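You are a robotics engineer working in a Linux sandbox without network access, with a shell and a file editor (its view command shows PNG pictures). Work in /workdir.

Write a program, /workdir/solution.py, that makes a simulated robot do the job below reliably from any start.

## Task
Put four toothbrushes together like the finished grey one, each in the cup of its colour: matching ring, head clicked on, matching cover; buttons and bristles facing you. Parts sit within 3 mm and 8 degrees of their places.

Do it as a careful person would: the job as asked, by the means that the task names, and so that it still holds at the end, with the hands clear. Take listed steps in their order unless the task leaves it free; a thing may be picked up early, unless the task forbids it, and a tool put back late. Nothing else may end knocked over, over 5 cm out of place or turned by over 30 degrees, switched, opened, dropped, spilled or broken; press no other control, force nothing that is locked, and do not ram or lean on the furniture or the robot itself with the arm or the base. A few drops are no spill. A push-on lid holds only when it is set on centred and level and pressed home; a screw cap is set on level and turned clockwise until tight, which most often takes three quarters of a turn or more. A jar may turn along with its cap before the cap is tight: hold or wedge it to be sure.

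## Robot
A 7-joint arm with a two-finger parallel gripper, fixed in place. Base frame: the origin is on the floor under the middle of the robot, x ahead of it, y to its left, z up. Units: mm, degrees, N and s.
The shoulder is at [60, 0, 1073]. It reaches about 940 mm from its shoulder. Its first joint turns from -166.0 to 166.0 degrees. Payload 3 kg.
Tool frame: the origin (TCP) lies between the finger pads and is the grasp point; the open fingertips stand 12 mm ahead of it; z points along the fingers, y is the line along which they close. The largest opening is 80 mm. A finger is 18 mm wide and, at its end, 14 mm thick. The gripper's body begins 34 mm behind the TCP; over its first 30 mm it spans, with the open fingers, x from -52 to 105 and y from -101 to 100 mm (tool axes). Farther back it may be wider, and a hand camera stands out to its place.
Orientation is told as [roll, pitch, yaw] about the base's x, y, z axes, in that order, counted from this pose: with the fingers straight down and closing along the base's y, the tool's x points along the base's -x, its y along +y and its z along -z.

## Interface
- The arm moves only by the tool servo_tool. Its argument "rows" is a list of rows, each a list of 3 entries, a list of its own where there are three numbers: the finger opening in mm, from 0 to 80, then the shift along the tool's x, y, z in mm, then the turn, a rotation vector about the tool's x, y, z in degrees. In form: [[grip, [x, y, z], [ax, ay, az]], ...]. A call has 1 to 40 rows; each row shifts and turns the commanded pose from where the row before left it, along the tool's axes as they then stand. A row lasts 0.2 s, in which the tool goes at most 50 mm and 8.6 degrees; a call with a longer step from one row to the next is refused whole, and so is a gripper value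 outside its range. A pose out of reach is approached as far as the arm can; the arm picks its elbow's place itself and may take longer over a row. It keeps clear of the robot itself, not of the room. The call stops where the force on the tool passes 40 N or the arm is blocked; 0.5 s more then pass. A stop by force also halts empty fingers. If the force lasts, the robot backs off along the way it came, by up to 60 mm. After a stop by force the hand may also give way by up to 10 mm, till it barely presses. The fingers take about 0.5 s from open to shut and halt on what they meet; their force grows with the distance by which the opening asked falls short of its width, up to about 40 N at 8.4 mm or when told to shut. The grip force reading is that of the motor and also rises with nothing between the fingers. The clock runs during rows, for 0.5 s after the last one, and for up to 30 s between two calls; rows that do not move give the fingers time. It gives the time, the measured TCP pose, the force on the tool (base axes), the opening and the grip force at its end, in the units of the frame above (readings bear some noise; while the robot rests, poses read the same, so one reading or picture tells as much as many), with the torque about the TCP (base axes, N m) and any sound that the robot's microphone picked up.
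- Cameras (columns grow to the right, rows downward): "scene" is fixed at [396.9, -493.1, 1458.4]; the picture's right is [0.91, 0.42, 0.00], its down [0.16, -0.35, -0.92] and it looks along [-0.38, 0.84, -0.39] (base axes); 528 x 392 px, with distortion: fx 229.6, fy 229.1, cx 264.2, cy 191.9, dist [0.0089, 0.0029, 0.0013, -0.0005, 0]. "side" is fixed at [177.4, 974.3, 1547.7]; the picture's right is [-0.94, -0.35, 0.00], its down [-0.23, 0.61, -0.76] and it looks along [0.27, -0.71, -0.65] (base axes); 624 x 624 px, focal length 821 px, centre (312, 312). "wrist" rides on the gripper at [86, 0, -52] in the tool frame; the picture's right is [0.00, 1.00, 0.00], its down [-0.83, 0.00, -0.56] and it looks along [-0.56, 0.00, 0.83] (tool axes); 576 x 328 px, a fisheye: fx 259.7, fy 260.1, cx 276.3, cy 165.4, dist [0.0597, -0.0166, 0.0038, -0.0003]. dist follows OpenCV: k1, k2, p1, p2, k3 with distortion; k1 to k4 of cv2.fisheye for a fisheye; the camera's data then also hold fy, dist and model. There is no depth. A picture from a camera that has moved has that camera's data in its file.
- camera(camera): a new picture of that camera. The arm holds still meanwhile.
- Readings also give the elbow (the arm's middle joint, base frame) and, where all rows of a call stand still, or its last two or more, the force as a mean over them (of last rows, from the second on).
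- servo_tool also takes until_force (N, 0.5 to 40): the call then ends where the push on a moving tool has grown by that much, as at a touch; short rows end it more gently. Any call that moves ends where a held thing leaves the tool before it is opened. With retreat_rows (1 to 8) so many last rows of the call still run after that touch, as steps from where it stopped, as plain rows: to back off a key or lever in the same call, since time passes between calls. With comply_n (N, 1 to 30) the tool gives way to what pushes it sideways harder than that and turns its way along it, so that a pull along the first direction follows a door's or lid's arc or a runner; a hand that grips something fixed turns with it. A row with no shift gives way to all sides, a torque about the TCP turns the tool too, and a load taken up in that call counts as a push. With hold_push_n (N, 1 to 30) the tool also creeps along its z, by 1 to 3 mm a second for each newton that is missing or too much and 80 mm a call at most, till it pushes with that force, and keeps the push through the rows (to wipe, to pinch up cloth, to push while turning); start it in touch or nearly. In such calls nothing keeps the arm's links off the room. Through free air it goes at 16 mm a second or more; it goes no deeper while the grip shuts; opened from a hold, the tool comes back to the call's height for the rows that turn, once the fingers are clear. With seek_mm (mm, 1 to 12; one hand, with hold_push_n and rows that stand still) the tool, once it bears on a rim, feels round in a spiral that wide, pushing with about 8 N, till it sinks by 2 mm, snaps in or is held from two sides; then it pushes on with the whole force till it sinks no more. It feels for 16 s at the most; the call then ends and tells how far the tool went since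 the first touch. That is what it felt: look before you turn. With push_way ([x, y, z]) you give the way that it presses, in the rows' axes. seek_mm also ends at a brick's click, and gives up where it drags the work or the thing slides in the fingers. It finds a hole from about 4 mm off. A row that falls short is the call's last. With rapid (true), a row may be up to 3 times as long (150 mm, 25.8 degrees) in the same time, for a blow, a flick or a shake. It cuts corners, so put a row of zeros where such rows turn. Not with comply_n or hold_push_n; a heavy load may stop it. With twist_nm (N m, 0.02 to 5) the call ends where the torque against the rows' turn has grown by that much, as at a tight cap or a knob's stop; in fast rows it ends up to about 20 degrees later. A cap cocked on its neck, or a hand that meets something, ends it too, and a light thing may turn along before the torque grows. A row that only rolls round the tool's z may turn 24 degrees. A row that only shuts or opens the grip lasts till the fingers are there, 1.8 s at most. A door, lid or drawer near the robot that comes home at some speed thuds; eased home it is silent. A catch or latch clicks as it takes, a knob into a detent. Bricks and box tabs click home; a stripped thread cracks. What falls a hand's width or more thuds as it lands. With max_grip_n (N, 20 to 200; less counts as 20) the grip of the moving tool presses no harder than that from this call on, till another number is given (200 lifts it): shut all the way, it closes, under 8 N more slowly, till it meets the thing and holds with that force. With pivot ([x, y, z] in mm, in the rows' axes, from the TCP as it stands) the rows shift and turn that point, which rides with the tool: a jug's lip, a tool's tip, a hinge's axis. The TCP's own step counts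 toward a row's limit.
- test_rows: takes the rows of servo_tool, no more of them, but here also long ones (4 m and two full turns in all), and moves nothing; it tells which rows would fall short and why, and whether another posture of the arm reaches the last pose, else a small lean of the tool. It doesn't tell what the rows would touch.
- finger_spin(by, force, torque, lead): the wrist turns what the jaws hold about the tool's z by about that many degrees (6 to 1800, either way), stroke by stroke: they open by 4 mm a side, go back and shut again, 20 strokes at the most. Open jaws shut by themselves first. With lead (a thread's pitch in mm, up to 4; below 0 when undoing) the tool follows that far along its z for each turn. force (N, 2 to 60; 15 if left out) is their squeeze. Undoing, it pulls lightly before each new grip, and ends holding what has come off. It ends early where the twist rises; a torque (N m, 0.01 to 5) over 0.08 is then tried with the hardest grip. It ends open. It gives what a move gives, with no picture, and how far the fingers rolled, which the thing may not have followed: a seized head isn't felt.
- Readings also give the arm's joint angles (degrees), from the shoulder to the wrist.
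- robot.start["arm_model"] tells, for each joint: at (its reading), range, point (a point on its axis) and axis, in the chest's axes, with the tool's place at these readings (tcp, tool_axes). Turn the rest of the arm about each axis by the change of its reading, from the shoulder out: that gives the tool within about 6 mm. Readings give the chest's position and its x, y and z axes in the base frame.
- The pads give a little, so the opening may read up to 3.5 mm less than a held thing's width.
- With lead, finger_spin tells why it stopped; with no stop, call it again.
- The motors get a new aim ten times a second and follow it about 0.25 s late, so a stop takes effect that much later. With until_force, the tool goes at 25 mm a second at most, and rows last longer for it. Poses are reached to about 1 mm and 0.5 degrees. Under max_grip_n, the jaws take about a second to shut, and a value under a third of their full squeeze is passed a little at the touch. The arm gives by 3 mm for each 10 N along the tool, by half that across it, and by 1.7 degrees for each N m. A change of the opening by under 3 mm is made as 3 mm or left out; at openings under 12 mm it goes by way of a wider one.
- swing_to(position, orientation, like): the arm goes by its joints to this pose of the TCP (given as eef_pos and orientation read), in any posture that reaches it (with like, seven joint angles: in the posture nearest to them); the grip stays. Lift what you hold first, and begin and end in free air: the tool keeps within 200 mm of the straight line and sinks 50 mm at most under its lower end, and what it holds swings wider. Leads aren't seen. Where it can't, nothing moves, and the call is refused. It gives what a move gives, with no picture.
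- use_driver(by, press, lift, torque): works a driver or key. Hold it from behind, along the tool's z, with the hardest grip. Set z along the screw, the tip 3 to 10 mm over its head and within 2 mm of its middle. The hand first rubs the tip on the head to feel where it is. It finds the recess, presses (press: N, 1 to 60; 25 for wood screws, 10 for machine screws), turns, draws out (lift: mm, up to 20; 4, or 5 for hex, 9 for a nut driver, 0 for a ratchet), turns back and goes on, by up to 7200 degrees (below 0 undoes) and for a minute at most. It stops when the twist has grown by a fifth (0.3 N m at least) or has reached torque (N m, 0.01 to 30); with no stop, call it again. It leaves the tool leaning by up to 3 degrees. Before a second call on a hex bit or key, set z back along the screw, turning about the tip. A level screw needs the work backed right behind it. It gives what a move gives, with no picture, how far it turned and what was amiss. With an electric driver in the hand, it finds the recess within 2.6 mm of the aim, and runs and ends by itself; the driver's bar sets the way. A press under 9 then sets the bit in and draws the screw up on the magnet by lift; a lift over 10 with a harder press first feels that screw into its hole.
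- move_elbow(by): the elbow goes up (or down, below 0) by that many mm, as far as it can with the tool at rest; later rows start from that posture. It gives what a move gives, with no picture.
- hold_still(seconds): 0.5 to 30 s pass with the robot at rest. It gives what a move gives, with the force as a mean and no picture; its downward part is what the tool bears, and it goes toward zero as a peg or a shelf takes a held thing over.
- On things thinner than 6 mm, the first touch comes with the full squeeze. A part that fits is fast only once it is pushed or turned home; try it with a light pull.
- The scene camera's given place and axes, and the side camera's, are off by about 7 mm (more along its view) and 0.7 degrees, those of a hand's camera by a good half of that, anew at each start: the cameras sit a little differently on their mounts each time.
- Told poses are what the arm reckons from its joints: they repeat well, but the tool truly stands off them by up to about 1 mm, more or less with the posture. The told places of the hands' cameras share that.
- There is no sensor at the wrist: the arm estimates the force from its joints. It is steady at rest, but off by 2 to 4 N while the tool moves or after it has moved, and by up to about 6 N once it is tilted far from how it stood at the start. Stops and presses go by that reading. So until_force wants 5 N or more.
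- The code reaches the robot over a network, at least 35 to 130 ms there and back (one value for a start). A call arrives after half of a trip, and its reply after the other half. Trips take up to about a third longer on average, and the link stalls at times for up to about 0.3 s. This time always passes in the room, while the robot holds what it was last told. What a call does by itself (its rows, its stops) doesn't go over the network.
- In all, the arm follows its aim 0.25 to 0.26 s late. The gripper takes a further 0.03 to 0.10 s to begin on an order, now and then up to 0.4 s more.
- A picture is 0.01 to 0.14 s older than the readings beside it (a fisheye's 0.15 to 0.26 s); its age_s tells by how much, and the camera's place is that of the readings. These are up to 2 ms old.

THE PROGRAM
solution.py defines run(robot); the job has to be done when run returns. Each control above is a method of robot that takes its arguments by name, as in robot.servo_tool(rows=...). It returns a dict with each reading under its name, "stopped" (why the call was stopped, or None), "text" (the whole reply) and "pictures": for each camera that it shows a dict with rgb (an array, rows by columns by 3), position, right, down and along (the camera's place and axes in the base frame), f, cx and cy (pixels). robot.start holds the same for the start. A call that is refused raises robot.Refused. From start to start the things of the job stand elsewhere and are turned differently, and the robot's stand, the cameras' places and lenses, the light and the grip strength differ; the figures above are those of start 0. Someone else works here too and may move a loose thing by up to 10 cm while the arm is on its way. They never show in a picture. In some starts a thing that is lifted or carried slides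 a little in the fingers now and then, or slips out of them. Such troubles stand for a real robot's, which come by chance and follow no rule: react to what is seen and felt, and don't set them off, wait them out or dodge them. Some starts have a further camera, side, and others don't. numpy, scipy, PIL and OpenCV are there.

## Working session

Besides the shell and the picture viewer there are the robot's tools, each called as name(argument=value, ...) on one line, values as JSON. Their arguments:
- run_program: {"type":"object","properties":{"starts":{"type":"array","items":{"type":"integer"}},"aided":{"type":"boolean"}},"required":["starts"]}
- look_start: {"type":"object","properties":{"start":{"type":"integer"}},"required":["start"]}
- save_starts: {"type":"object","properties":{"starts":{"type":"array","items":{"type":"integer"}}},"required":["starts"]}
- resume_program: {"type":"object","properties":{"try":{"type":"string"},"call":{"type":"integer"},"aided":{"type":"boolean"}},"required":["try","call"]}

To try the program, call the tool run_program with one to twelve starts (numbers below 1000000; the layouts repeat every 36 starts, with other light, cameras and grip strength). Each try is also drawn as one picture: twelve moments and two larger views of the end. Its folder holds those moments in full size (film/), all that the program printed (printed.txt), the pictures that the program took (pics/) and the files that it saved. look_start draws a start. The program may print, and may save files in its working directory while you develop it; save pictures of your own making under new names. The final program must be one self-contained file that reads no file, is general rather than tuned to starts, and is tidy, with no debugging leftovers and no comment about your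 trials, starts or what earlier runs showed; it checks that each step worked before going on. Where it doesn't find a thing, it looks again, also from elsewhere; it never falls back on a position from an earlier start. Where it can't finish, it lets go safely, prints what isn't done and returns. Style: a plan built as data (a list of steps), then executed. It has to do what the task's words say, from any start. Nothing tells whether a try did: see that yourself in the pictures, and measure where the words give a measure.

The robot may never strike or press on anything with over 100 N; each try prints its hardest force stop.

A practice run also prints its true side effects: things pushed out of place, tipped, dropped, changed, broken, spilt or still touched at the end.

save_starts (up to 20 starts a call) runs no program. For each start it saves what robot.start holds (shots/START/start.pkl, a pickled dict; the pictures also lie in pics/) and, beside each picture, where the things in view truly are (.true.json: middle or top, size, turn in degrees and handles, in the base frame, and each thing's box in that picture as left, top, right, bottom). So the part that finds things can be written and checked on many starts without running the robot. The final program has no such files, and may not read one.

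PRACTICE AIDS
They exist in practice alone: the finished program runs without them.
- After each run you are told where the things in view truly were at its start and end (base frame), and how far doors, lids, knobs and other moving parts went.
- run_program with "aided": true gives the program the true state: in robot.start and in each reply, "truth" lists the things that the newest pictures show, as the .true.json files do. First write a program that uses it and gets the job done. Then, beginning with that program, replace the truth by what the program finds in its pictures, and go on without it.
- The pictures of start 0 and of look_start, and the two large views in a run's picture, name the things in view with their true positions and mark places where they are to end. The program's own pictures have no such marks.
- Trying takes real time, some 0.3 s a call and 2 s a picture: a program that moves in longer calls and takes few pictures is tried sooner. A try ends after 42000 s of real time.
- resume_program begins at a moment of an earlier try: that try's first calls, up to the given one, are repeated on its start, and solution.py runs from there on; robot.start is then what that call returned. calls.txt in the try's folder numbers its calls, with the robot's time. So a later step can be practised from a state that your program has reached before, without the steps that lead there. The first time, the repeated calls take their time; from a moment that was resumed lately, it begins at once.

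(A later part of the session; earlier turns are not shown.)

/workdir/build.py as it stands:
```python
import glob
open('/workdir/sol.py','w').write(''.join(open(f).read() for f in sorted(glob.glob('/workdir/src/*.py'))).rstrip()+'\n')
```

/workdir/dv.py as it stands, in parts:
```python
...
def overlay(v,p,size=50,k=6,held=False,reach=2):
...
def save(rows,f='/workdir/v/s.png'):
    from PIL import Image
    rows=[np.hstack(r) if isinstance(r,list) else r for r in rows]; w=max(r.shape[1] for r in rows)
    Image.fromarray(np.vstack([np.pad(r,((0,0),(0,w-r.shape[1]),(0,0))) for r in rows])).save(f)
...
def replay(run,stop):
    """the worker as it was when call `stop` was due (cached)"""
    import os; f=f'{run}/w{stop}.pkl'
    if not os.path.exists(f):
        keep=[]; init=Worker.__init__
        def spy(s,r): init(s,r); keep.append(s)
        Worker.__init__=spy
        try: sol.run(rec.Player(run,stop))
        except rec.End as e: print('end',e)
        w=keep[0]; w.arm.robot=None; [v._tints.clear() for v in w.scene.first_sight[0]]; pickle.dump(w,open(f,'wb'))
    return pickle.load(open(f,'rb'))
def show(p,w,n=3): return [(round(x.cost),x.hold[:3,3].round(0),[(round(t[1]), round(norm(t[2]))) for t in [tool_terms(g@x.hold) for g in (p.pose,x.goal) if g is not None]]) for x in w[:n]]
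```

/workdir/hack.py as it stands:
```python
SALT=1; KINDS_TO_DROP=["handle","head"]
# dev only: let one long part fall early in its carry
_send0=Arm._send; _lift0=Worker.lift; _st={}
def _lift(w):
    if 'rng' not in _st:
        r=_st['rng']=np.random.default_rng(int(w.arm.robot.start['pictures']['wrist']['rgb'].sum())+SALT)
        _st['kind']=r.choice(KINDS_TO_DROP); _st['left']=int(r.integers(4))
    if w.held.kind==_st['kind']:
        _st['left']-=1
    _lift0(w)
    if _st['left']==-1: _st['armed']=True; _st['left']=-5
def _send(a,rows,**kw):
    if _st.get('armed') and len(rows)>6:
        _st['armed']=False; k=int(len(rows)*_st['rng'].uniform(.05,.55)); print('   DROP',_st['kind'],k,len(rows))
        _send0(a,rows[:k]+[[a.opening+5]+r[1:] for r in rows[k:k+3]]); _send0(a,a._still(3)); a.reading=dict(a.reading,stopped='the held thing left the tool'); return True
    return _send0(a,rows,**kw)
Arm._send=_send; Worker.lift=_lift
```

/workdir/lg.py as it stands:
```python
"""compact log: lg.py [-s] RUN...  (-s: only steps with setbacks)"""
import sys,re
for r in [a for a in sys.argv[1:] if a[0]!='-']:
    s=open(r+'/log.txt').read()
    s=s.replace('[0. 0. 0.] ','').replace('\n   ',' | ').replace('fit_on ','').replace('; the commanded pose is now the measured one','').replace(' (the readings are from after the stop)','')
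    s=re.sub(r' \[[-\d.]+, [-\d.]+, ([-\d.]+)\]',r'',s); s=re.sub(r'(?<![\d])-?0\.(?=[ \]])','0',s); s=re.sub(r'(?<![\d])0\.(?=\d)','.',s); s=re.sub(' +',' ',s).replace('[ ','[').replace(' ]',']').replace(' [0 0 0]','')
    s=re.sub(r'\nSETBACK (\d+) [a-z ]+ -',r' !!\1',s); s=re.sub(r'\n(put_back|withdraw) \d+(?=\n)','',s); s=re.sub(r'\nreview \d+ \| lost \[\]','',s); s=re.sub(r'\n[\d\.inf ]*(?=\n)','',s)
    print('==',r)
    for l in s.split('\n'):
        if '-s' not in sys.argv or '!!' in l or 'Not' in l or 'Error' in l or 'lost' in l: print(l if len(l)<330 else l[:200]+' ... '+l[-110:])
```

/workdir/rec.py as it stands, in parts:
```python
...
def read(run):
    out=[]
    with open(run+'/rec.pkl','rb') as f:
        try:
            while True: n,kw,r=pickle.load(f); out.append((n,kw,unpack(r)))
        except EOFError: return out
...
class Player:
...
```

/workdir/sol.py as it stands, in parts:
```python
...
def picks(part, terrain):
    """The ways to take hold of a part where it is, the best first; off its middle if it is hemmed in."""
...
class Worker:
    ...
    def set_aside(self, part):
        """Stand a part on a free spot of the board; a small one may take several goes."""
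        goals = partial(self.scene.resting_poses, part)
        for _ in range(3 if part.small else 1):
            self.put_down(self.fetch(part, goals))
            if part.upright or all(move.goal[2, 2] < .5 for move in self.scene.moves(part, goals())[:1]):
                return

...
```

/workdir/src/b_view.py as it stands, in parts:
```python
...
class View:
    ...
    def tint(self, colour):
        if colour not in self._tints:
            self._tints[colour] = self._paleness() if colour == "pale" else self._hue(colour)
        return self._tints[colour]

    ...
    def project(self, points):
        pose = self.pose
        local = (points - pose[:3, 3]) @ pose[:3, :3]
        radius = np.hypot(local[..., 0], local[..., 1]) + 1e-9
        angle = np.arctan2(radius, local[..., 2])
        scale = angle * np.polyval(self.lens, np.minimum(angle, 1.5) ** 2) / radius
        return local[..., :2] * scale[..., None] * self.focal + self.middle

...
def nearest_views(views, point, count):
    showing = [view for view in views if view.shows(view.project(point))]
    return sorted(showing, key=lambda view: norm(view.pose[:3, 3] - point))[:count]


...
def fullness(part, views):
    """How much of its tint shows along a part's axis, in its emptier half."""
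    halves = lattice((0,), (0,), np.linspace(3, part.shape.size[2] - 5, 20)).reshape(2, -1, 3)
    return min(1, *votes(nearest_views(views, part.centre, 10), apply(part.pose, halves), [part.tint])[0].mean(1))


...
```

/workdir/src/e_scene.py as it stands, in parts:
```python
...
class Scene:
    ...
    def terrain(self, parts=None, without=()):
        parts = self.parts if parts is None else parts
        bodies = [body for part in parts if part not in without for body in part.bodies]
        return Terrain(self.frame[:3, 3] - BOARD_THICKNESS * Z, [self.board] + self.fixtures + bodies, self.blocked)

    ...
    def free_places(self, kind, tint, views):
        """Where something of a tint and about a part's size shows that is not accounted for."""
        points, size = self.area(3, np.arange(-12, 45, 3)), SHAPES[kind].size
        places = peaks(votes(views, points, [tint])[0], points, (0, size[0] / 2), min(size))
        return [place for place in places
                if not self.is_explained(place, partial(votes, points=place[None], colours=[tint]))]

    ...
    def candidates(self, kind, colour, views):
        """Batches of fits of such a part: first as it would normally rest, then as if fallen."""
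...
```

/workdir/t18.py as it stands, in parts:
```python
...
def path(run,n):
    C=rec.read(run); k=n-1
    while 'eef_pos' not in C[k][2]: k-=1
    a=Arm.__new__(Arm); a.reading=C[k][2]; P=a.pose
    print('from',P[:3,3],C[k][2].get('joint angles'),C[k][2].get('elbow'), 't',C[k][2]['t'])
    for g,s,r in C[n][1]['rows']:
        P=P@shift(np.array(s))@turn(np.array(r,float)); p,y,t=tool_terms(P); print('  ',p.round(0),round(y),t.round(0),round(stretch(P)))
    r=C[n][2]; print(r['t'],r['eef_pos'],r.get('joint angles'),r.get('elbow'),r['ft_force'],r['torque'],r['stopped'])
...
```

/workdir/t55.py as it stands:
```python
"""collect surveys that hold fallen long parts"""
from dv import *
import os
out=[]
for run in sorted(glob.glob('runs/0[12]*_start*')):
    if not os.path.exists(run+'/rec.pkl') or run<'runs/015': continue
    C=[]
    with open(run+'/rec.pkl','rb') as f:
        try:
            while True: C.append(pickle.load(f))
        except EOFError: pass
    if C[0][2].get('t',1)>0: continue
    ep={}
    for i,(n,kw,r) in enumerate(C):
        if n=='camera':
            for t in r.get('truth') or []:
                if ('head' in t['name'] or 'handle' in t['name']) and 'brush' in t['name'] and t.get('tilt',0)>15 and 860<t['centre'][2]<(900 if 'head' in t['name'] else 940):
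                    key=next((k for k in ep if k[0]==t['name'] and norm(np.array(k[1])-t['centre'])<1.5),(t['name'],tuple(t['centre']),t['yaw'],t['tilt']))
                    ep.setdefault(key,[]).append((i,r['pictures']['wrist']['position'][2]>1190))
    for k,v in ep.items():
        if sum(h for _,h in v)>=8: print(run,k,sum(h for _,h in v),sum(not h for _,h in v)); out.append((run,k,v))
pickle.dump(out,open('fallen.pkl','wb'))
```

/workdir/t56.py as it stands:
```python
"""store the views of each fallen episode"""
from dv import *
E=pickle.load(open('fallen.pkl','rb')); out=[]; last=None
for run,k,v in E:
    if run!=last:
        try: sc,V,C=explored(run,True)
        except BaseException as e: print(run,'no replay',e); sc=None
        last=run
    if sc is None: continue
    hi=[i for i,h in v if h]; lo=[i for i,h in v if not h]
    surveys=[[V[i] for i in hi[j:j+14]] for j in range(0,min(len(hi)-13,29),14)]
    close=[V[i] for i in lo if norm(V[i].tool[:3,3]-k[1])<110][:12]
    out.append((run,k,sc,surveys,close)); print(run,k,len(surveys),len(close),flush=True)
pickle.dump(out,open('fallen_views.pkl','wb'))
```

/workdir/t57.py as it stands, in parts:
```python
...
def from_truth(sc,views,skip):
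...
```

```bash
cd /workdir && cat t35.py; python t35.py runs/02[2-7]_start* 2>&1 | cut -c1-260 | tail -40
```

```text
from dv import *
for run in sys.argv[1:]:
    C=rec.read(run); s=int(run.split('start')[1]); H=[t for t in L[s%36] if 'handle' in t['name']][2]
    F=inv(shift(np.array(H['centre'])*(1,1,0)+860*Z)@turn(H['yaw']*Z)); uv=lambda p:apply(F,np.array(p,float)).round()
    for i,(n,kw,r) in enumerate(C):
        if 'left the tool' in str(r.get('stopped')):
            p=[c[2] for c in C[:i] if 'eef_pos' in c[2]][-1]
            before=[t for c in C[:i] if c[0]=='camera' for t in c[2].get('truth',[])]
            after=[t for c in C[i:i+30] if c[0]=='camera' for t in c[2].get('truth',[])]
            new={}
            for t in after:
                c=np.array(t.get('centre',t.get('middle')))
                if not any(b['name']==t['name'] and norm(c-b.get('centre',b.get('middle')))<2 for b in before): new[t['name'],tuple((c/8).round())]=(t['name'],uv(c),t['tilt'])
            print(run[5:],i,'from',uv(p['eef_pos']),'to',uv(r['eef_pos']),'w',p['gripper_width'],r['gripper_width'],r['stopped'][11:18],'of',len(kw['rows']),r.get('heard'),list(new.values()))
023_start12 314 from [ 251. -189.   15.] to [ 251. -189.   65.] w 17.6 0.0 row 8:  of 8 thud [('bristle cover', array([  76., -138., -850.]), 90)]
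023_start14 232 from [ -40. -111.   64.] to [118. -88. 161.] w 18.1 0.0 row 15: of 30 thud [('marker ring', array([ 105., -110.,   12.]), 0)]
023_start15 241 from [112. -52. 125.] to [197. -63. 224.] w 12.0 0.0 row 6:  of 15 None [('brush head', array([200., -79.,  19.]), 84)]
023_start15 339 from [ -1. -52.  76.] to [ -1. -52. 125.] w 12.0 0.0 row 7:  of 8 None []
023_start15 400 from [ 279. -182.   16.] to [ 279. -182.   66.] w 20.6 5.1 row 8:  of 8 None [('bristle cover', array([ 333., -159.,    9.]), 90)]
023_start16 159 from [111.   0. 124.] to [111.   1. 174.] w 24.4 3.6 row 6:  of 8 None []
023_start43 170 from [235.   2.  24.] to [234.   2.  66.] w 17.7 0.0 row 5:  of 8 None []
023_start43 376 from [ 159. -164.   25.] to [ 160. -164.   75.] w 17.7 0.0 row 5:  of 8 None [('bristle cover', array([ 162., -166.,   22.]), 0)]
023_start49 231 from [  55. -137.   23.] to [  56. -137.   73.] w 17.6 0.0 row 6:  of 8 None []
023_start49 577 from [  56. -139.   72.] to [ 170. -122.  233.] w 20.6 0.0 row 9:  of 28 thud [('bristle cover', array([ 96., -41.,  22.]), 180)]
023_start49 620 from [ 96. -40.  73.] to [  30. -136.   74.] w 20.6 2.2 row 20: of 21 None [('bristle cover', array([  34., -102.,   18.]), 90)]
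024_start15 49 from [166.  -0. 140.] to [166.  -0. 191.] w 21.4 0.0 row 9:  of 9 None []
024_start15 297 from [ -18. -148.   22.] to [  -3. -145.   73.] w 20.6 10.7 row 11: of 12 None [('bristle cover', array([ -10., -124.,   18.]), 90)]
025_start28 439 from [  91. -125.   74.] to [ 148. -109.  212.] w 20.7 0.0 row 7:  of 18 thud [('bristle cover', array([-468.,   79., -850.]), 90)]
026_start22 346 from [ -0. -52. 125.] to [125. -59. 202.] w 12.0 0.0 row 7:  of 15 None [('brush head', array([  83., -100.,   16.]), 85)]
027_start35 746 from [  69. -100.   73.] to [ 159. -125.   74.] w 13.0 0.0 row 7:  of 10 thud [('brush head', array([  98., -122.,   16.]), 85)]
027_start35 935 from [  83. -158.   31.] to [  93. -148.   81.] w 17.7 5.3 row 12: of 12 None [('bristle cover', array([ 124., -175.,   18.]), 90)]
```

run_program(starts=[20,35,5,9,14,26,32,11], aided=true)

```text
start 20: the program ran to its end; ended at 854 s after 424 calls; force stops 0; side effects: none; picture: runs/028_start20/film.png
truly, at the start (base frame, mm): toothbrush handle middle [467.0, 576.0, 950.0], turned -45.0 degrees; marker ring middle [317.0, 466.0, 864.0], turned -36.0 degrees; bristle cover middle [643.0, 430.0, 874.0], turned 99.0 degrees; toothbrush handle middle [428.0, 616.0, 950.0], turned -45.0 degrees; marker ring middle [489.0, 350.0, 864.0], turned 164.0 degrees; bristle cover middle [606.0, 457.0, 874.0], turned -64.0 degrees; toothbrush handle middle [388.0, 655.0, 950.0], turned -45.0 degrees; marker ring middle [431.0, 367.0, 864.0], turned -3.0 degrees; bristle cover middle [564.0, 524.0, 874.0], turned -120.0 degrees; toothbrush handle middle [507.0, 537.0, 950.0], turned -45.0 degrees; marker ring middle [333.0, 658.0, 864.0], turned -165.0 degrees; bristle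 cover middle [395.0, 504.0, 882.0], turned -45.0 degrees; brush head middle [350.0, 617.0, 910.0], turned -45.0 degrees; brush head middle [389.0, 577.0, 910.0], turned -45.0 degrees; brush head middle [429.0, 538.0, 910.0], turned -45.0 degrees; brush head middle [468.0, 498.0, 910.0], turned -45.0 degrees
truly, at the end (base frame, mm): toothbrush handle middle [526.0, 420.0, 958.0], turned -45.0 degrees; marker ring middle [527.0, 420.0, 1015.0], turned 9.0 degrees; bristle cover middle [523.0, 417.0, 1092.0], turned 135.0 degrees; toothbrush handle middle [562.0, 385.0, 958.0], turned -46.0 degrees; marker ring middle [562.0, 386.0, 1015.0], turned -120.0 degrees; bristle cover middle [559.0, 383.0, 1092.0], turned -45.0 degrees; toothbrush handle middle [598.0, 350.0, 958.0], turned -45.0 degrees; marker ring middle [599.0, 350.0, 1015.0], turned -59.0 degrees; bristle cover middle [595.0, 347.0, 1092.0], turned 135.0 degrees; toothbrush handle middle [632.0, 315.0, 958.0], turned -45.0 degrees; marker ring middle [632.0, 314.0, 1015.0], turned 120.0 degrees; bristle cover middle [629.0, 312.0, 1092.0], turned -45.0 degrees; brush head middle [524.0, 418.0, 1062.0], turned -45.0 degrees; brush head middle [560.0, 384.0, 1062.0], turned -45.0 degrees; brush head middle [596.0, 348.0, 1062.0], turned -45.0 degrees; brush head middle [631.0, 313.0, 1062.0], turned -45.0 degrees

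start 35: the program ran to its end; ended at 1355 s after 684 calls; force stops 0; side effects: none; picture: runs/028_start35/film.png
truly, at the start (base frame, mm): toothbrush handle middle [538.0, 577.0, 950.0], turned -45.0 degrees; marker ring middle [440.0, 432.0, 872.0], turned 28.0 degrees; bristle cover middle [683.0, 459.0, 874.0], turned 117.0 degrees; toothbrush handle middle [498.0, 616.0, 950.0], turned -45.0 degrees; marker ring middle [539.0, 366.0, 864.0], turned 141.0 degrees; bristle cover middle [413.0, 500.0, 882.0], turned -39.0 degrees; toothbrush handle middle [459.0, 656.0, 950.0], turned -45.0 degrees; marker ring middle [327.0, 548.0, 872.0], turned -112.0 degrees; bristle cover middle [581.0, 333.0, 874.0], turned -92.0 degrees; toothbrush handle middle [577.0, 537.0, 950.0], turned -45.0 degrees; marker ring middle [564.0, 270.0, 864.0], turned 40.0 degrees; bristle cover middle [384.0, 465.0, 874.0], turned -75.0 degrees; brush head middle [420.0, 617.0, 910.0], turned -45.0 degrees; brush head middle [460.0, 578.0, 910.0], turned -45.0 degrees; brush head middle [499.0, 538.0, 910.0], turned -45.0 degrees; brush head middle [539.0, 498.0, 910.0], turned -45.0 degrees
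truly, at the end (base frame, mm): toothbrush handle middle [597.0, 421.0, 958.0], turned -43.0 degrees; marker ring middle [598.0, 422.0, 1015.0], turned 81.0 degrees; bristle cover middle [594.0, 419.0, 1092.0], turned 135.0 degrees; toothbrush handle middle [632.0, 385.0, 958.0], turned -47.0 degrees; marker ring middle [632.0, 386.0, 1015.0], turned 171.0 degrees; bristle cover middle [629.0, 383.0, 1092.0], turned -45.0 degrees; toothbrush handle middle [668.0, 350.0, 958.0], turned -45.0 degrees; marker ring middle [667.0, 350.0, 1015.0], turned -172.0 degrees; bristle cover middle [664.0, 348.0, 1092.0], turned -45.0 degrees; toothbrush handle middle [703.0, 316.0, 958.0], turned -44.0 degrees; marker ring middle [703.0, 316.0, 1015.0], turned 69.0 degrees; bristle cover middle [700.0, 313.0, 1092.0], turned -45.0 degrees; brush head middle [630.0, 384.0, 1062.0], turned -45.0 degrees; brush head middle [666.0, 348.0, 1062.0], turned -45.0 degrees; brush head middle [596.0, 420.0, 1062.0], turned -45.0 degrees; brush head middle [701.0, 314.0, 1062.0], turned -45.0 degrees

start 5: the program ran to its end; ended at 909 s after 459 calls; force stops 1, the hardest at 40 N; side effects: none; picture: runs/028_start5/film.png
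truly, at the start (base frame, mm): toothbrush handle middle [552.0, 440.0, 950.0], turned -43.0 degrees; marker ring middle [462.0, 400.0, 872.0], turned 12.0 degrees; bristle cover middle [401.0, 443.0, 882.0], turned 32.0 degrees; toothbrush handle middle [511.0, 478.0, 950.0], turned -43.0 degrees; marker ring middle [397.0, 388.0, 872.0], turned -25.0 degrees; bristle cover middle [358.0, 330.0, 874.0], turned -66.0 degrees; toothbrush handle middle [470.0, 517.0, 950.0], turned -43.0 degrees; marker ring middle [519.0, 239.0, 864.0], turned -75.0 degrees; bristle cover middle [433.0, 351.0, 882.0], turned -33.0 degrees; toothbrush handle middle [593.0, 402.0, 950.0], turned -43.0 degrees; marker ring middle [562.0, 189.0, 864.0], turned 180.0 degrees; bristle cover middle [674.0, 328.0, 874.0], turned 169.0 degrees; brush head middle [433.0, 477.0, 910.0], turned -43.0 degrees; brush head middle [474.0, 439.0, 910.0], turned -43.0 degrees; brush head middle [515.0, 400.0, 910.0], turned -43.0 degrees; brush head middle [556.0, 362.0, 910.0], turned -43.0 degrees
truly, at the end (base frame, mm): toothbrush handle middle [597.0, 279.0, 958.0], turned -45.0 degrees; marker ring middle [598.0, 280.0, 1015.0], turned -123.0 degrees; bristle cover middle [595.0, 276.0, 1092.0], turned 135.0 degrees; toothbrush handle middle [633.0, 244.0, 958.0], turned -45.0 degrees; marker ring middle [633.0, 244.0, 1015.0], turned -68.0 degrees; bristle cover middle [631.0, 241.0, 1092.0], turned -45.0 degrees; toothbrush handle middle [668.0, 208.0, 958.0], turned -45.0 degrees; marker ring middle [668.0, 209.0, 1015.0], turned 29.0 degrees; bristle cover middle [666.0, 205.0, 1092.0], turned 135.0 degrees; toothbrush handle middle [704.0, 173.0, 958.0], turned -42.0 degrees; marker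 ring middle [704.0, 173.0, 1015.0], turned 135.0 degrees; bristle cover middle [701.0, 170.0, 1092.0], turned 135.0 degrees; brush head middle [631.0, 243.0, 1062.0], turned -45.0 degrees; brush head middle [596.0, 278.0, 1062.0], turned -45.0 degrees; brush head middle [666.0, 206.0, 1062.0], turned -45.0 degrees; brush head middle [702.0, 171.0, 1062.0], turned -45.0 degrees

start 9: the program ran to its end; ended at 990 s after 500 calls; force stops 0; side effects: none; picture: runs/028_start9/film.png
truly, at the start (base frame, mm): toothbrush handle middle [432.0, 541.0, 950.0], turned -45.0 degrees; marker ring middle [495.0, 468.0, 864.0], turned 142.0 degrees; bristle cover middle [246.0, 570.0, 874.0], turned -64.0 degrees; toothbrush handle middle [392.0, 581.0, 950.0], turned -45.0 degrees; marker ring middle [403.0, 433.0, 872.0], turned -73.0 degrees; bristle cover middle [465.0, 281.0, 874.0], turned 109.0 degrees; toothbrush handle middle [353.0, 620.0, 950.0], turned -45.0 degrees; marker ring middle [296.0, 400.0, 864.0], turned 3.0 degrees; bristle cover middle [566.0, 413.0, 874.0], turned 116.0 degrees; toothbrush handle middle [471.0, 502.0, 950.0], turned -45.0 degrees; marker ring middle [240.0, 446.0, 864.0], turned 17.0 degrees; bristle cover middle [415.0, 305.0, 874.0], turned 116.0 degrees; brush head middle [314.0, 582.0, 910.0], turned -45.0 degrees; brush head middle [354.0, 542.0, 910.0], turned -45.0 degrees; brush head middle [393.0, 503.0, 910.0], turned -45.0 degrees; brush head middle [433.0, 463.0, 910.0], turned -45.0 degrees
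truly, at the end (base frame, mm): toothbrush handle middle [492.0, 386.0, 958.0], turned -46.0 degrees; marker ring middle [491.0, 387.0, 1015.0], turned 56.0 degrees; bristle cover middle [489.0, 383.0, 1092.0], turned -45.0 degrees; toothbrush handle middle [527.0, 351.0, 958.0], turned -46.0 degrees; marker ring middle [527.0, 351.0, 1015.0], turned 47.0 degrees; bristle cover middle [523.0, 348.0, 1092.0], turned -45.0 degrees; toothbrush handle middle [562.0, 315.0, 958.0], turned -45.0 degrees; marker ring middle [562.0, 316.0, 1015.0], turned 53.0 degrees; bristle cover middle [560.0, 312.0, 1092.0], turned 135.0 degrees; toothbrush handle middle [597.0, 279.0, 958.0], turned -45.0 degrees; marker ring middle [596.0, 280.0, 1015.0], turned 64.0 degrees; bristle cover middle [594.0, 277.0, 1092.0], turned 135.0 degrees; brush head middle [490.0, 384.0, 1062.0], turned -45.0 degrees; brush head middle [525.0, 349.0, 1062.0], turned -45.0 degrees; brush head middle [560.0, 313.0, 1062.0], turned -45.0 degrees; brush head middle [595.0, 277.0, 1062.0], turned -45.0 degrees

start 14: the program ran to its end; ended at 814 s after 408 calls; force stops 0; side effects: none; picture: runs/028_start14/film.png
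truly, at the start (base frame, mm): toothbrush handle middle [573.0, 541.0, 950.0], turned -45.0 degrees; marker ring middle [388.0, 570.0, 864.0], turned -120.0 degrees; bristle cover middle [720.0, 429.0, 874.0], turned -156.0 degrees; toothbrush handle middle [534.0, 581.0, 950.0], turned -45.0 degrees; marker ring middle [555.0, 317.0, 864.0], turned 157.0 degrees; bristle cover middle [532.0, 444.0, 882.0], turned -65.0 degrees; toothbrush handle middle [494.0, 620.0, 950.0], turned -45.0 degrees; marker ring middle [424.0, 453.0, 872.0], turned -16.0 degrees; bristle cover middle [600.0, 310.0, 874.0], turned 138.0 degrees; toothbrush handle middle [613.0, 501.0, 950.0], turned -45.0 degrees; marker ring middle [323.0, 501.0, 864.0], turned -69.0 degrees; bristle cover middle [782.0, 389.0, 874.0], turned 165.0 degrees; brush head middle [456.0, 582.0, 910.0], turned -45.0 degrees; brush head middle [495.0, 542.0, 910.0], turned -45.0 degrees; brush head middle [535.0, 502.0, 910.0], turned -45.0 degrees; brush head middle [575.0, 463.0, 910.0], turned -45.0 degrees
truly, at the end (base frame, mm): toothbrush handle middle [632.0, 385.0, 958.0], turned -45.0 degrees; marker ring middle [633.0, 386.0, 1015.0], turned -165.0 degrees; bristle cover middle [629.0, 382.0, 1092.0], turned 135.0 degrees; toothbrush handle middle [669.0, 350.0, 958.0], turned -45.0 degrees; marker ring middle [669.0, 350.0, 1015.0], turned -131.0 degrees; bristle cover middle [666.0, 347.0, 1092.0], turned -45.0 degrees; toothbrush handle middle [703.0, 315.0, 958.0], turned -46.0 degrees; marker ring middle [703.0, 314.0, 1015.0], turned -47.0 degrees; bristle cover middle [700.0, 312.0, 1092.0], turned 135.0 degrees; toothbrush handle middle [738.0, 279.0, 958.0], turned -45.0 degrees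; marker ring middle [738.0, 279.0, 1015.0], turned -23.0 degrees; bristle cover middle [735.0, 277.0, 1092.0], turned 135.0 degrees; brush head middle [631.0, 383.0, 1062.0], turned -45.0 degrees; brush head middle [667.0, 349.0, 1062.0], turned -45.0 degrees; brush head middle [701.0, 313.0, 1062.0], turned -45.0 degrees; brush head middle [737.0, 278.0, 1062.0], turned -45.0 degrees

start 26: the program ran to its end; ended at 1347 s after 748 calls; force stops 0; side effects: none; picture: runs/028_start26/film.png
truly, at the start (base frame, mm): toothbrush handle middle [538.0, 506.0, 950.0], turned -45.0 degrees; marker ring middle [436.0, 479.0, 872.0], turned 69.0 degrees; bristle cover middle [716.0, 378.0, 874.0], turned 97.0 degrees; toothbrush handle middle [498.0, 545.0, 950.0], turned -45.0 degrees; marker ring middle [415.0, 345.0, 864.0], turned -82.0 degrees; bristle cover middle [382.0, 389.0, 874.0], turned -138.0 degrees; toothbrush handle middle [459.0, 585.0, 950.0], turned -45.0 degrees; marker ring middle [484.0, 383.0, 872.0], turned -148.0 degrees; bristle cover middle [535.0, 365.0, 870.0], turned 41.0 degrees; toothbrush handle middle [578.0, 466.0, 950.0], turned -45.0 degrees; marker ring middle [349.0, 429.0, 864.0], turned 86.0 degrees; bristle cover middle [581.0, 519.0, 874.0], turned -134.0 degrees; brush head middle [420.0, 546.0, 910.0], turned -45.0 degrees; brush head middle [460.0, 507.0, 910.0], turned -45.0 degrees; brush head middle [499.0, 467.0, 910.0], turned -45.0 degrees; brush head middle [539.0, 428.0, 910.0], turned -45.0 degrees
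truly, at the end (base frame, mm): toothbrush handle middle [598.0, 350.0, 958.0], turned -46.0 degrees; marker ring middle [598.0, 351.0, 1015.0], turned -53.0 degrees; bristle cover middle [436.0, 405.0, 882.0], turned 60.0 degrees; toothbrush handle middle [633.0, 315.0, 958.0], turned -44.0 degrees; marker ring middle [633.0, 316.0, 1015.0], turned -52.0 degrees; bristle cover middle [630.0, 312.0, 1092.0], turned -45.0 degrees; toothbrush handle middle [667.0, 279.0, 958.0], turned -45.0 degrees; marker ring middle [668.0, 280.0, 1015.0], turned -115.0 degrees; bristle cover middle [665.0, 276.0, 1092.0], turned 135.0 degrees; toothbrush handle middle [703.0, 244.0, 958.0], turned -45.0 degrees; marker ring middle [703.0, 244.0, 1015.0], turned 115.0 degrees; bristle cover middle [700.0, 242.0, 1092.0], turned -45.0 degrees; brush head middle [631.0, 313.0, 1062.0], turned -45.0 degrees; brush head middle [575.0, 420.0, 879.0], turned -88.0 degrees; brush head middle [666.0, 277.0, 1062.0], turned -45.0 degrees; brush head middle [701.0, 243.0, 1062.0], turned -45.0 degrees

start 32: the program ran to its end; ended at 1436 s after 752 calls; force stops 0; side effects: none; picture: runs/028_start32/film.png
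truly, at the start (base frame, mm): toothbrush handle middle [538.0, 577.0, 950.0], turned -45.0 degrees; marker ring middle [451.0, 535.0, 872.0], turned -36.0 degrees; bristle cover middle [312.0, 519.0, 874.0], turned 11.0 degrees; toothbrush handle middle [498.0, 616.0, 950.0], turned -45.0 degrees; marker ring middle [470.0, 373.0, 864.0], turned 54.0 degrees; bristle cover middle [346.0, 570.0, 882.0], turned -112.0 degrees; toothbrush handle middle [459.0, 656.0, 950.0], turned -45.0 degrees; marker ring middle [391.0, 437.0, 864.0], turned 29.0 degrees; bristle cover middle [650.0, 502.0, 874.0], turned -36.0 degrees; toothbrush handle middle [577.0, 537.0, 950.0], turned -45.0 degrees; marker ring middle [493.0, 483.0, 872.0], turned 114.0 degrees; bristle cover middle [528.0, 366.0, 874.0], turned 100.0 degrees; brush head middle [420.0, 617.0, 910.0], turned -45.0 degrees; brush head middle [460.0, 578.0, 910.0], turned -45.0 degrees; brush head middle [499.0, 538.0, 910.0], turned -45.0 degrees; brush head middle [539.0, 498.0, 910.0], turned -45.0 degrees
truly, at the end (base frame, mm): toothbrush handle middle [598.0, 421.0, 958.0], turned -44.0 degrees; marker ring middle [598.0, 421.0, 1015.0], turned -36.0 degrees; bristle cover middle [312.0, 519.0, 874.0], turned 11.0 degrees; toothbrush handle middle [632.0, 386.0, 958.0], turned -45.0 degrees; marker ring middle [633.0, 386.0, 1015.0], turned 71.0 degrees; bristle cover middle [630.0, 383.0, 1092.0], turned 135.0 degrees; toothbrush handle middle [669.0, 350.0, 958.0], turned -45.0 degrees; marker ring middle [669.0, 350.0, 1015.0], turned 74.0 degrees; bristle cover middle [665.0, 348.0, 1092.0], turned -45.0 degrees; toothbrush handle middle [703.0, 315.0, 958.0], turned -45.0 degrees; marker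 ring middle [703.0, 315.0, 1015.0], turned -30.0 degrees; bristle cover middle [701.0, 312.0, 1092.0], turned -45.0 degrees; brush head middle [631.0, 384.0, 1062.0], turned -45.0 degrees; brush head middle [667.0, 349.0, 1062.0], turned -45.0 degrees; brush head middle [701.0, 313.0, 1062.0], turned -45.0 degrees; brush head middle [598.0, 372.0, 887.0], turned 71.0 degrees

start 11: the program ran to its end; ended at 1368 s after 660 calls; force stops 0; side effects: none; picture: runs/028_start11/film.png
truly, at the start (base frame, mm): toothbrush handle middle [467.0, 506.0, 950.0], turned -45.0 degrees; marker ring middle [361.0, 477.0, 872.0], turned 161.0 degrees; bristle cover middle [347.0, 357.0, 878.0], turned -84.0 degrees; toothbrush handle middle [428.0, 545.0, 950.0], turned -45.0 degrees; marker ring middle [317.0, 402.0, 869.0], turned -26.0 degrees; bristle cover middle [316.0, 513.0, 882.0], turned -45.0 degrees; toothbrush handle middle [388.0, 585.0, 950.0], turned -45.0 degrees; marker ring middle [455.0, 238.0, 864.0], turned 85.0 degrees; bristle cover middle [431.0, 318.0, 870.0], turned -150.0 degrees; toothbrush handle middle [507.0, 466.0, 950.0], turned -45.0 degrees; marker ring middle [407.0, 423.0, 872.0], turned -108.0 degrees; bristle cover middle [570.0, 422.0, 874.0], turned -15.0 degrees; brush head middle [350.0, 546.0, 910.0], turned -45.0 degrees; brush head middle [389.0, 507.0, 910.0], turned -45.0 degrees; brush head middle [429.0, 467.0, 910.0], turned -45.0 degrees; brush head middle [468.0, 427.0, 910.0], turned -45.0 degrees
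truly, at the end (base frame, mm): toothbrush handle middle [526.0, 350.0, 958.0], turned -45.0 degrees; marker ring middle [526.0, 350.0, 1015.0], turned 41.0 degrees; bristle cover middle [524.0, 347.0, 1092.0], turned 135.0 degrees; toothbrush handle middle [562.0, 314.0, 958.0], turned -42.0 degrees; marker ring middle [562.0, 314.0, 1015.0], turned -20.0 degrees; bristle cover middle [559.0, 311.0, 1092.0], turned -45.0 degrees; toothbrush handle middle [597.0, 279.0, 958.0], turned -45.0 degrees; marker ring middle [598.0, 279.0, 1015.0], turned 113.0 degrees; bristle cover middle [595.0, 276.0, 1092.0], turned -45.0 degrees; toothbrush handle middle [632.0, 244.0, 958.0], turned -45.0 degrees; marker ring middle [631.0, 244.0, 1015.0], turned 117.0 degrees; bristle cover middle [630.0, 241.0, 1092.0], turned 135.0 degrees; brush head middle [560.0, 313.0, 1062.0], turned -45.0 degrees; brush head middle [525.0, 348.0, 1062.0], turned -45.0 degrees; brush head middle [595.0, 277.0, 1062.0], turned -45.0 degrees; brush head middle [630.0, 242.0, 1062.0], turned -45.0 degrees
```

```bash
cd /workdir && cat > lt.sh <<'E'
#!/bin/bash
# troubles only
python lg.py "$@" | awk '/^==/{print; next} {n=gsub(/short/,"s"); if(n>2 || /!!|DROP|Not done|Trace|Error|lost \[.[a-z]/ || /set_aside.*(head|handle)/) print}' | sed 's/| s \([0-9.-]*\) /\1,/g; s/the arm fell short//; s/stopped in row//' | cut -c1-230
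E
chmod +x lt.sh; ./lt.sh runs/028_start*
```

```text
== runs/028_start11
blue cover blue 262 !!267 it is not where it was
review 267 | lost ['blue cover']
white head pink 335 | grasp 6 68 [(45, 0), (45, 0)] | w 12.0 | DROP head 4 14 !!347 the arm fell s (the held thing left the tool)
set_aside white head 416 | grasp 108 73 [(-15, 9), (150, 15)] | w 11.2
set_aside white head 466 | grasp 41 73 [(150, 34), (90, 60)] | w 11.2 | s -.7
teal cover teal 621 | grasp 7 16 [(0, 0), (135, 0)] | w 20.8 25.0,25.0,24.9,25.0,24.8,25.0,25.0,24.8,24.5,24.4,22.4,22.4,22.5,22.5,-1.6,| seen .88 [-.2 -.3 .5] [0 0 -1.]
== runs/028_start14
white head teal 309 | grasp 6 68 [(45, 0), (45, 0)] | w 11.8 | DROP head 7 15 !!321 the arm fell s (the held thing left the tool)
== runs/028_start20
white head teal 325 | grasp 7 68 [(45, 0), (45, 0)] | w 12.0 | DROP head 6 15 !!337 the arm fell s (the held thing left the tool)
== runs/028_start26
white head pink 254 | grasp 6 68 [(45, 0), (45, 0)] | w 12.0 | DROP head 6 14 !!266 the arm fell s (the held thing left the tool)
Not done: the teal brush lacks its head, cover.
== runs/028_start32
set_aside yellow cover 56 !!61 it is not where it was
review 61 | lost ['yellow cover']
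white head blue 178 | grasp 6 68 [(45, 0), (45, 0)] | w 12.1 | DROP head 7 16 !!190 the arm fell s (the held thing left the tool)
review 490 | lost ['white head']
review 693 | lost ['white head']
Not done: the teal brush lacks its head, cover.
== runs/028_start35
teal handle teal 162 | grasp 26 116 [(135, 40), (135, 40)] | w 24.2 | DROP handle 3 11 !!174 the arm fell s (the held thing left the tool)
review 175 | lost ['white head']
set_aside teal handle 205 | elbow 97 44 | grasp 138 2 [(150, 3), (120, 5)] | w 25.7
review 226 | lost ['white head']
set_aside teal handle 255 | grasp 35 65 [(111, 26), (90, 60)] !!267 something is in the way of the fingers
set_aside teal handle 296 | grasp 46 66 [(111, 26), (90, 60)] | w 24.8
yellow cover yellow 476 | elbow 90 44 | grasp 9 16 [(151, 0), (135, 0)] | w 20.5 | hold .81 .18 [-.1 .3 17.7] [0 -.4 0] 26.6,26.1,.8,| seen .98 [-.1 -.1 .6] [0 0 1.]
set_aside white head 497 | grasp 102 14 [(138, 1), (120, 1)] | w 12.7
set_aside white head 546 | grasp 40 74 [(120, 30), (90, 60)] | w 14.3 13.7,13.5,13.6,13.3,| s .1
== runs/028_start5
white head pink 256 | grasp 6 68 [(47, 0), (45, 0)] | w 12.2 | hold .34 .21 [.3 .1 -2.2] [0 .4 0] | DROP head 7 14 !!269 the arm fell s (the held thing left the tool)
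set_aside white head 338 | grasp 31 74 [(138, 35), (90, 55)] | w 14.5 13.3,13.0,13.1,13.2,13.1,13.1,13.0,13.0,| s -.4
== runs/028_start9
white head teal 312 | grasp 7 68 [(45, 0), (45, 0)] | w 12.0 | DROP head 4 15 !!324 the arm fell s (the held thing left the tool)
pink cover pink 376 | grasp 10 23 [(20, 0), (45, 0)] | w 17.6 !!385 the arm fell s ( 11: the held thing left the tool)
```

```bash
cd /workdir && python lg.py runs/028_start26 runs/028_start32 runs/028_start14 | awk '/^==/{p=0;print} /DROP/{p=1} p' | cut -c1-130 | grep -v "^square\|^review.*lost \[\]"; python - <<'E'
import sys; sys.path.insert(0,'/workdir')
import rec,numpy as np,cv2
from PIL import Image
ims=[]
for run,a in (('runs/028_start26',267),('runs/028_start32',191)):
    C=rec.read(run); ns=[i for i in range(a,a+40) if C[i][0]=='camera']
    ims.append(np.hstack([C[n][2]['pictures']['wrist']['rgb'] for n in (ns[2],ns[6])]))
Image.fromarray(np.vstack(ims)).save('v/s.png')
E
```

```text
== runs/028_start26
white head pink 254 | grasp 6 68 [(45, 0), (45, 0)] | w 12.0 | DROP head 6 14 !!266 the arm fell short (the held thing left the to
phe:31 yco:32@1 pco:10 the:0 
white head pink 299 | grasp 31 70 [(135, 0), (135, 0)] | w 14.9 | hold .84 .38 [-1.2 .3 1.2] [0 -1.6 0] | track .43 [.1 .1 0] | sh
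set_aside yellow cover 318 | grasp 78 16 [(131, 20), (-30, 20)] | w 17.5 | grasp 29 16 [(149, 45), (0, 32)] | w 17.5
yellow cover yellow 361 | grasp 6 16 [(91, 0), (135, 0)] | w 20.6 | short -.2 | seen .95 [0 -.2 -.2] [0 0 1.]
pink cover pink 381 | grasp 10 23 [(42, 0), (135, 0)] | w 20.6 | short -.0 | seen .92 [-.1 0 -.2] [0 0 1.]
the:0 
the:0 
the:0 
the:0 
the:0 
the:0 
the:0 
the:0 
the:0 
the:0 
the:0 
Not done: the teal brush lacks its head, cover.

== runs/028_start32
white head blue 178 | grasp 6 68 [(45, 0), (45, 0)] | w 12.1 | DROP head 7 16 !!190 the arm fell short (the held thing left the to
bhe:24 tha:26 pri:9 yhe:6 bco:24@0 tri:8 phe:6 pco:6 yco:7 the:0 
set_aside blue cover 221 | grasp 7 16 [(9, 0), (90, 0)] | w 17.6
white head blue 240 | grasp 24 68 [(45, 30), (45, 30)] | w 12.1 | track .0 | short 10.9 | short 6.3 | push 20 snap | seen .4 [-.2 
teal handle teal 259 | grasp 26 116 [(135, 40), (135, 40)] | w 24.2 | short -.8 | seen .63 [-.3 -.6 -.1]
pink ring pink 276 | grasp 9 14 [(80, 0), (95, 0)] | w 17.2 | track .75 [-.5 -.1 0] | short -.7 | seen .52 [0 0 .3]
white head yellow 295 | grasp 6 68 [(45, 0), (45, 0)] | w 12.1 | track .6 | short 5.7 | short 5.2 | push 20 snap | seen .51 [-.4 -
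blue cover blue 314 | grasp 8 16 [(0, 0), (135, 0)] | w 20.7 | short -.4 | seen .98 [-.1 .2 -.8]
teal ring teal 331 | grasp 8 14 [(90, 0), (90, 0)] | w 18.0 | track .75 [-.4 -.3 0] | short -1.1 | seen .49 [.2 .2 -.4]
white head pink 350 | grasp 6 68 [(45, 0), (45, 0)] | w 12.1 | track .56 | short 5.7 | short 5.5 | push 20 snap | seen .48 [-.6 -.
pink cover pink 369 | grasp 6 16 [(158, 0), (45, 0)] | w 17.6 | short -.5 | seen .97 [.4 .1 .4]
yellow cover yellow 386 | grasp 7 16 [(150, 0), (135, 0)] | w 20.7 | short -.6 | seen .9 [-.1 .4 .6] [0 0 3.]
the:0 
the:0 
the:0 
review 490 | lost ['white head']
the:0 
the:0 
the:0 
the:0 
the:0 
the:0 
the:0 
review 693 | lost ['white head']
the:0 
Not done: the teal brush lacks its head, cover.

== runs/028_start14
white head teal 309 | grasp 6 68 [(45, 0), (45, 0)] | w 11.8 | DROP head 7 15 !!321 the arm fell short (the held thing left the to
the:33 pco:6 tco:6 
white head teal 354 | grasp 33 70 [(-45, 0), (-45, 0)] | w 15.0 | track .35 [-.1 -.2 0] | short 6.3 | short 6.2 | push 20 snap | s
pink cover pink 373 | grasp 6 16 [(114, 0), (135, 0)] | w 20.5 | short -.0 | seen .91 [0 .1 -1.6] [0 0 4.]
teal cover teal 390 | grasp 6 16 [(60, 0), (135, 0)] | w 20.5 | short -.3 | seen .95 [-.1 -.1 -.4] [0 0 2.]
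```

View /workdir/v/s.png

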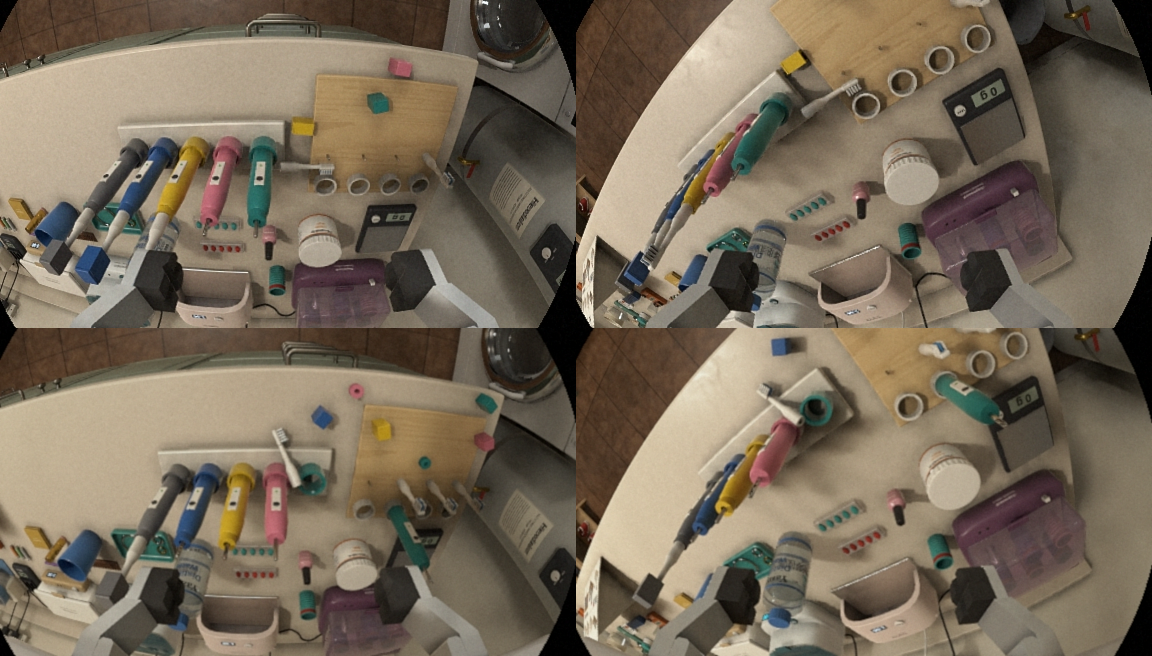

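```bash
cd /workdir && sed -i "s#run<'runs/015'#run<'runs/028'#; s#fallen.pkl#fallen2.pkl#" t55.py && python t55.py && sed -i "s#fallen.pkl#fallen2.pkl#; s#out=\[\]; last#out=pickle.load(open('fallen_views.pkl','rb'))[:26]; last#" t56.py && python t56.py 2>/dev/null | wc -l && cat > t58.py <<'E'
from dv import *
exec(open('t57.py').read().split('sel=')[0].split('from dv import *')[1])
rows=[]
for j,(run,k,sc,surveys,close) in enumerate(E):
    if run[-6:] in('tart26','tart32') and 'head' in k[0]:
      for views in surveys[:2]:
        from_truth(sc,views,k[1])
        print(j,[round(norm(p-k[1])) for p in sc.free_places('head','pale',views)[:12]])
        for b in sc.candidates('head','white',views):
            print('  ',j,[(round(norm(p.centre-k[1])),round(p.match,2),round(float(fullness(p,views)),2),round(float(fullness(p,sc.first_sight[0])),2)) for p in b if p.match>.2])
      h=min(b,key=lambda p:norm(p.centre-k[1])); vs=nearest_views(views,h.centre,8)
      rows+=[[overlay(v,h,120,2) for v in vs[:6]],[cv2.warpAffine((np.dstack([v.tint('pale')]*3)*170).astype(np.uint8),np.array([[2,0,-(v.project(h.centre)[0]-60)*2],[0,2,-(v.project(h.centre)[1]-60)*2]]),(240,240)) for v in vs[:6]]]
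      [v._tints.clear() for s in surveys for v in s]
    [v._tints.clear() for v in sc.first_sight[0]]
save(rows)
E
timeout 400 python t58.py 2>&1 | tail -32
```

```text
runs/028_start11 ('brush head', (468.0, 414.0, 876.0), -106.0, 96) 18 11
runs/028_start11 ('brush head', (336.0, 433.0, 876.0), 60.0, 94) 14 4
runs/028_start26 ('brush head', (575.0, 420.0, 879.0), -88.0, 97) 188 23
runs/028_start32 ('brush head', (598.0, 372.0, 887.0), 70.0, 122) 191 43
runs/028_start35 ('toothbrush handle', (448.0, 544.0, 880.0), 62.0, 91) 14 4
runs/028_start35 ('brush head', (456.0, 505.0, 875.0), -143.0, 91) 62 57
runs/028_start35 ('toothbrush handle', (456.0, 484.0, 888.0), 18.0, 85) 14 4
runs/028_start35 ('toothbrush handle', (445.0, 479.0, 887.0), -44.0, 86) 14 4
runs/028_start35 ('brush head', (489.0, 475.0, 875.0), -161.0, 91) 14 4
runs/028_start5 ('brush head', (544.0, 341.0, 875.0), -143.0, 91) 18 11
10
<string>:2: DeprecationWarning: Pickle, copy, and deepcopy support will be removed from itertools in Python 3.14.
28 [30, 138, 215, 82, 188, 34, 409, 157, 106, 162, 193, 184]
   28 [(43, 0.26, 0.44, 0.19)]
   28 [(6, 0.5, 1.0, 0.13), (240, 0.33, 1.0, 0.51), (44, 0.22, 0.19, 0.11), (176, 0.21, 0.74, 0.1), (6, 0.48, 1.0, 0.13)]
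28 [31, 85, 141, 194, 19, 218, 158, 105, 267, 235, 203, 267]
   28 [(41, 0.26, 0.22, 0.16), (89, 0.21, 0.52, 0.14)]
   28 [(4, 0.56, 1.0, 0.13), (80, 0.29, 0.38, 0.25), (131, 0.36, 0.72, 0.4), (173, 0.27, 0.65, 0.1), (5, 0.54, 1.0, 0.13), (244, 0.33, 1.0, 0.52)]
29 [30, 307, 135, 155, 327, 306, 30, 250, 276, 303, 450, 182]
   29 []
   29 [(4, 0.45, 0.8, 0.25), (282, 0.27, 1.0, 1.0), (155, 0.36, 1.0, 1.0), (176, 0.25, 0.23, 0.16), (343, 0.33, 0.98, 0.98), (309, 0.27, 0.98, 0.96)]
29 [204, 253, 30, 312, 334, 20, 308, 225, 218, 158, 169, 218]
   29 []
   29 [(220, 0.31, 0.97, 0.23), (243, 0.44, 0.76, 0.35), (4, 0.58, 1.0, 0.24), (306, 0.36, 0.99, 0.8), (4, 0.57, 1.0, 0.24)]
```

View /workdir/v/s.png

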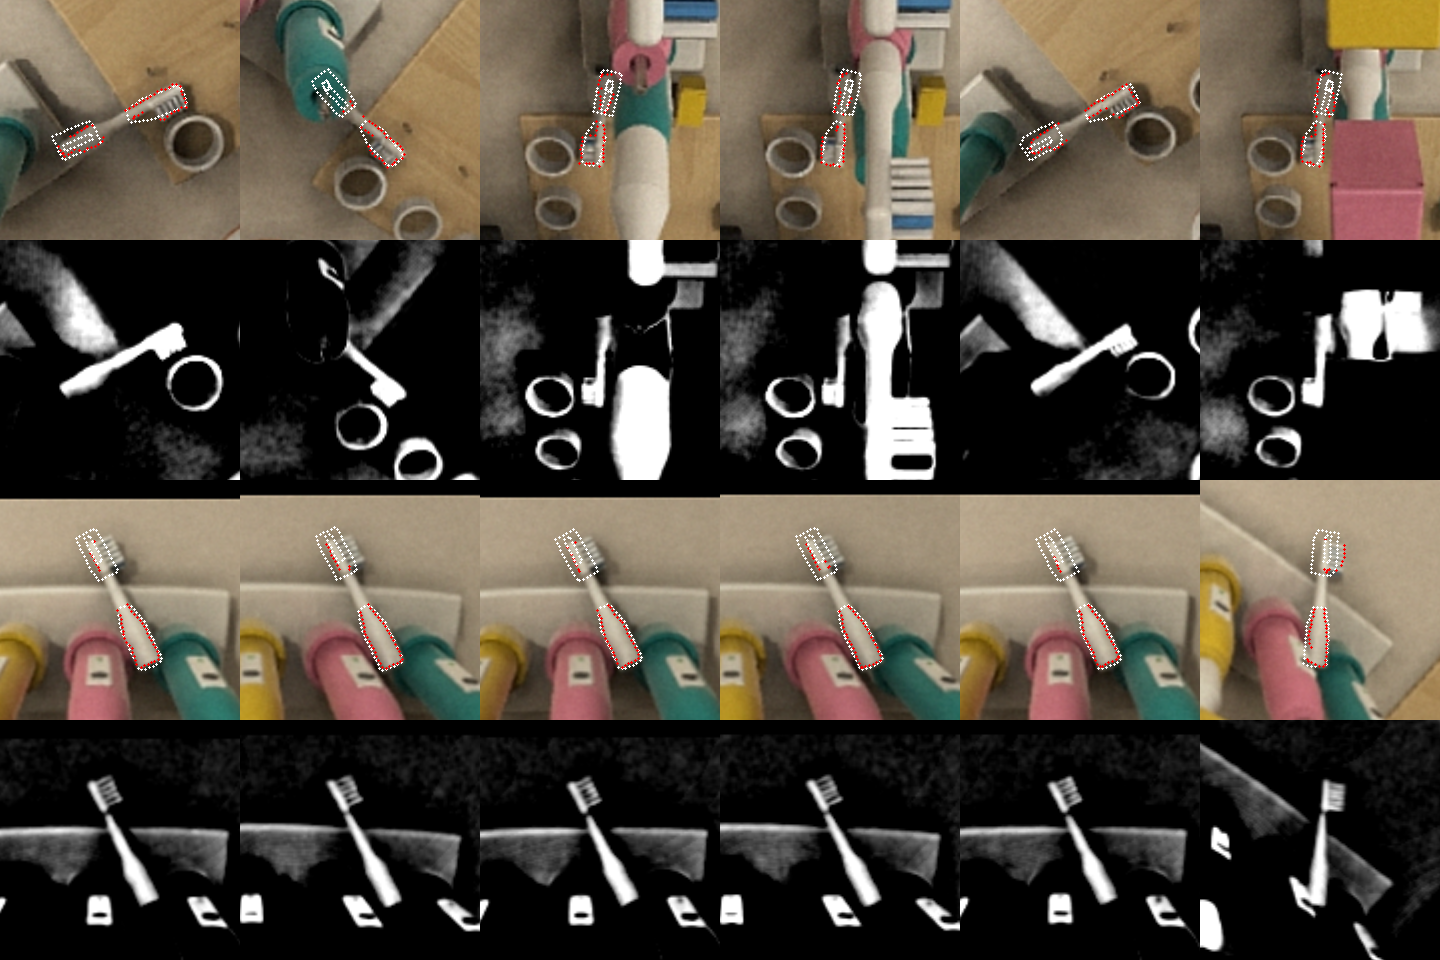

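```bash
cd /workdir && python - <<'E'
s=open('dv.py').read()
s=s.replace("        try: sol.run(rec.Player(run,stop))","        if os.path.exists('hack.py'): exec(open('hack.py').read(),sol.__dict__)\n        try: sol.run(rec.Player(run,stop))")
open('dv.py','w').write(s)
E
cat > t60.py <<'E'
from dv import *
w=replay(sys.argv[1],int(sys.argv[2])); sc=w.scene
for p in sc.loose:
    if p.kind=='head': print('HEAD',p.centre,p.axis,p.match,show(p,picks(p,sc.terrain(without=[p]))))
E
(python t60.py runs/028_start26 298 | tail -3) & (python t60.py runs/028_start32 222 | tail -5); wait
```

```text
end call 298 servo_tool
HEAD [422.04 547.54 910.03] [0. 0. 1.] 0.58606400323087 [(3, array([ 0.,  0., 68.]), [(45, 0)]), (6, array([ 0.,  0., 68.]), [(45, 10)]), (6, array([ 0.,  0., 68.]), [(45, 10)])]
HEAD [573.19 415.84 881.14] [ 0.52 -0.84  0.14] 0.49220167939198023 []
set_aside blue cover 221
end call 222 test_rows
HEAD [502.17 538.93 910.61] [0. 0. 1.] 0.5462718420701613 [(12, array([-0., -0., 68.]), [(45, 30)]), (18, array([-0., -0., 68.]), [(45, 20)]), (19, array([-0., -0., 76.]), [(45, 30)])]
HEAD [462.64 578.3  910.61] [0. 0. 1.] 0.46445828945828943 [(3, array([ 0.,  0., 68.]), [(45, 0)]), (7, array([ 0.,  0., 68.]), [(45, 10)]), (9, array([ 0.,  0., 68.]), [(45, 20)])]
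HEAD [422.89 618.33 910.61] [0. 0. 1.] 0.4285745829863477 [(3, array([-0.,  0., 68.]), [(45, 0)]), (7, array([-0.,  0., 68.]), [(45, 10)]), (9, array([-0.,  0., 68.]), [(45, 20)])]
```

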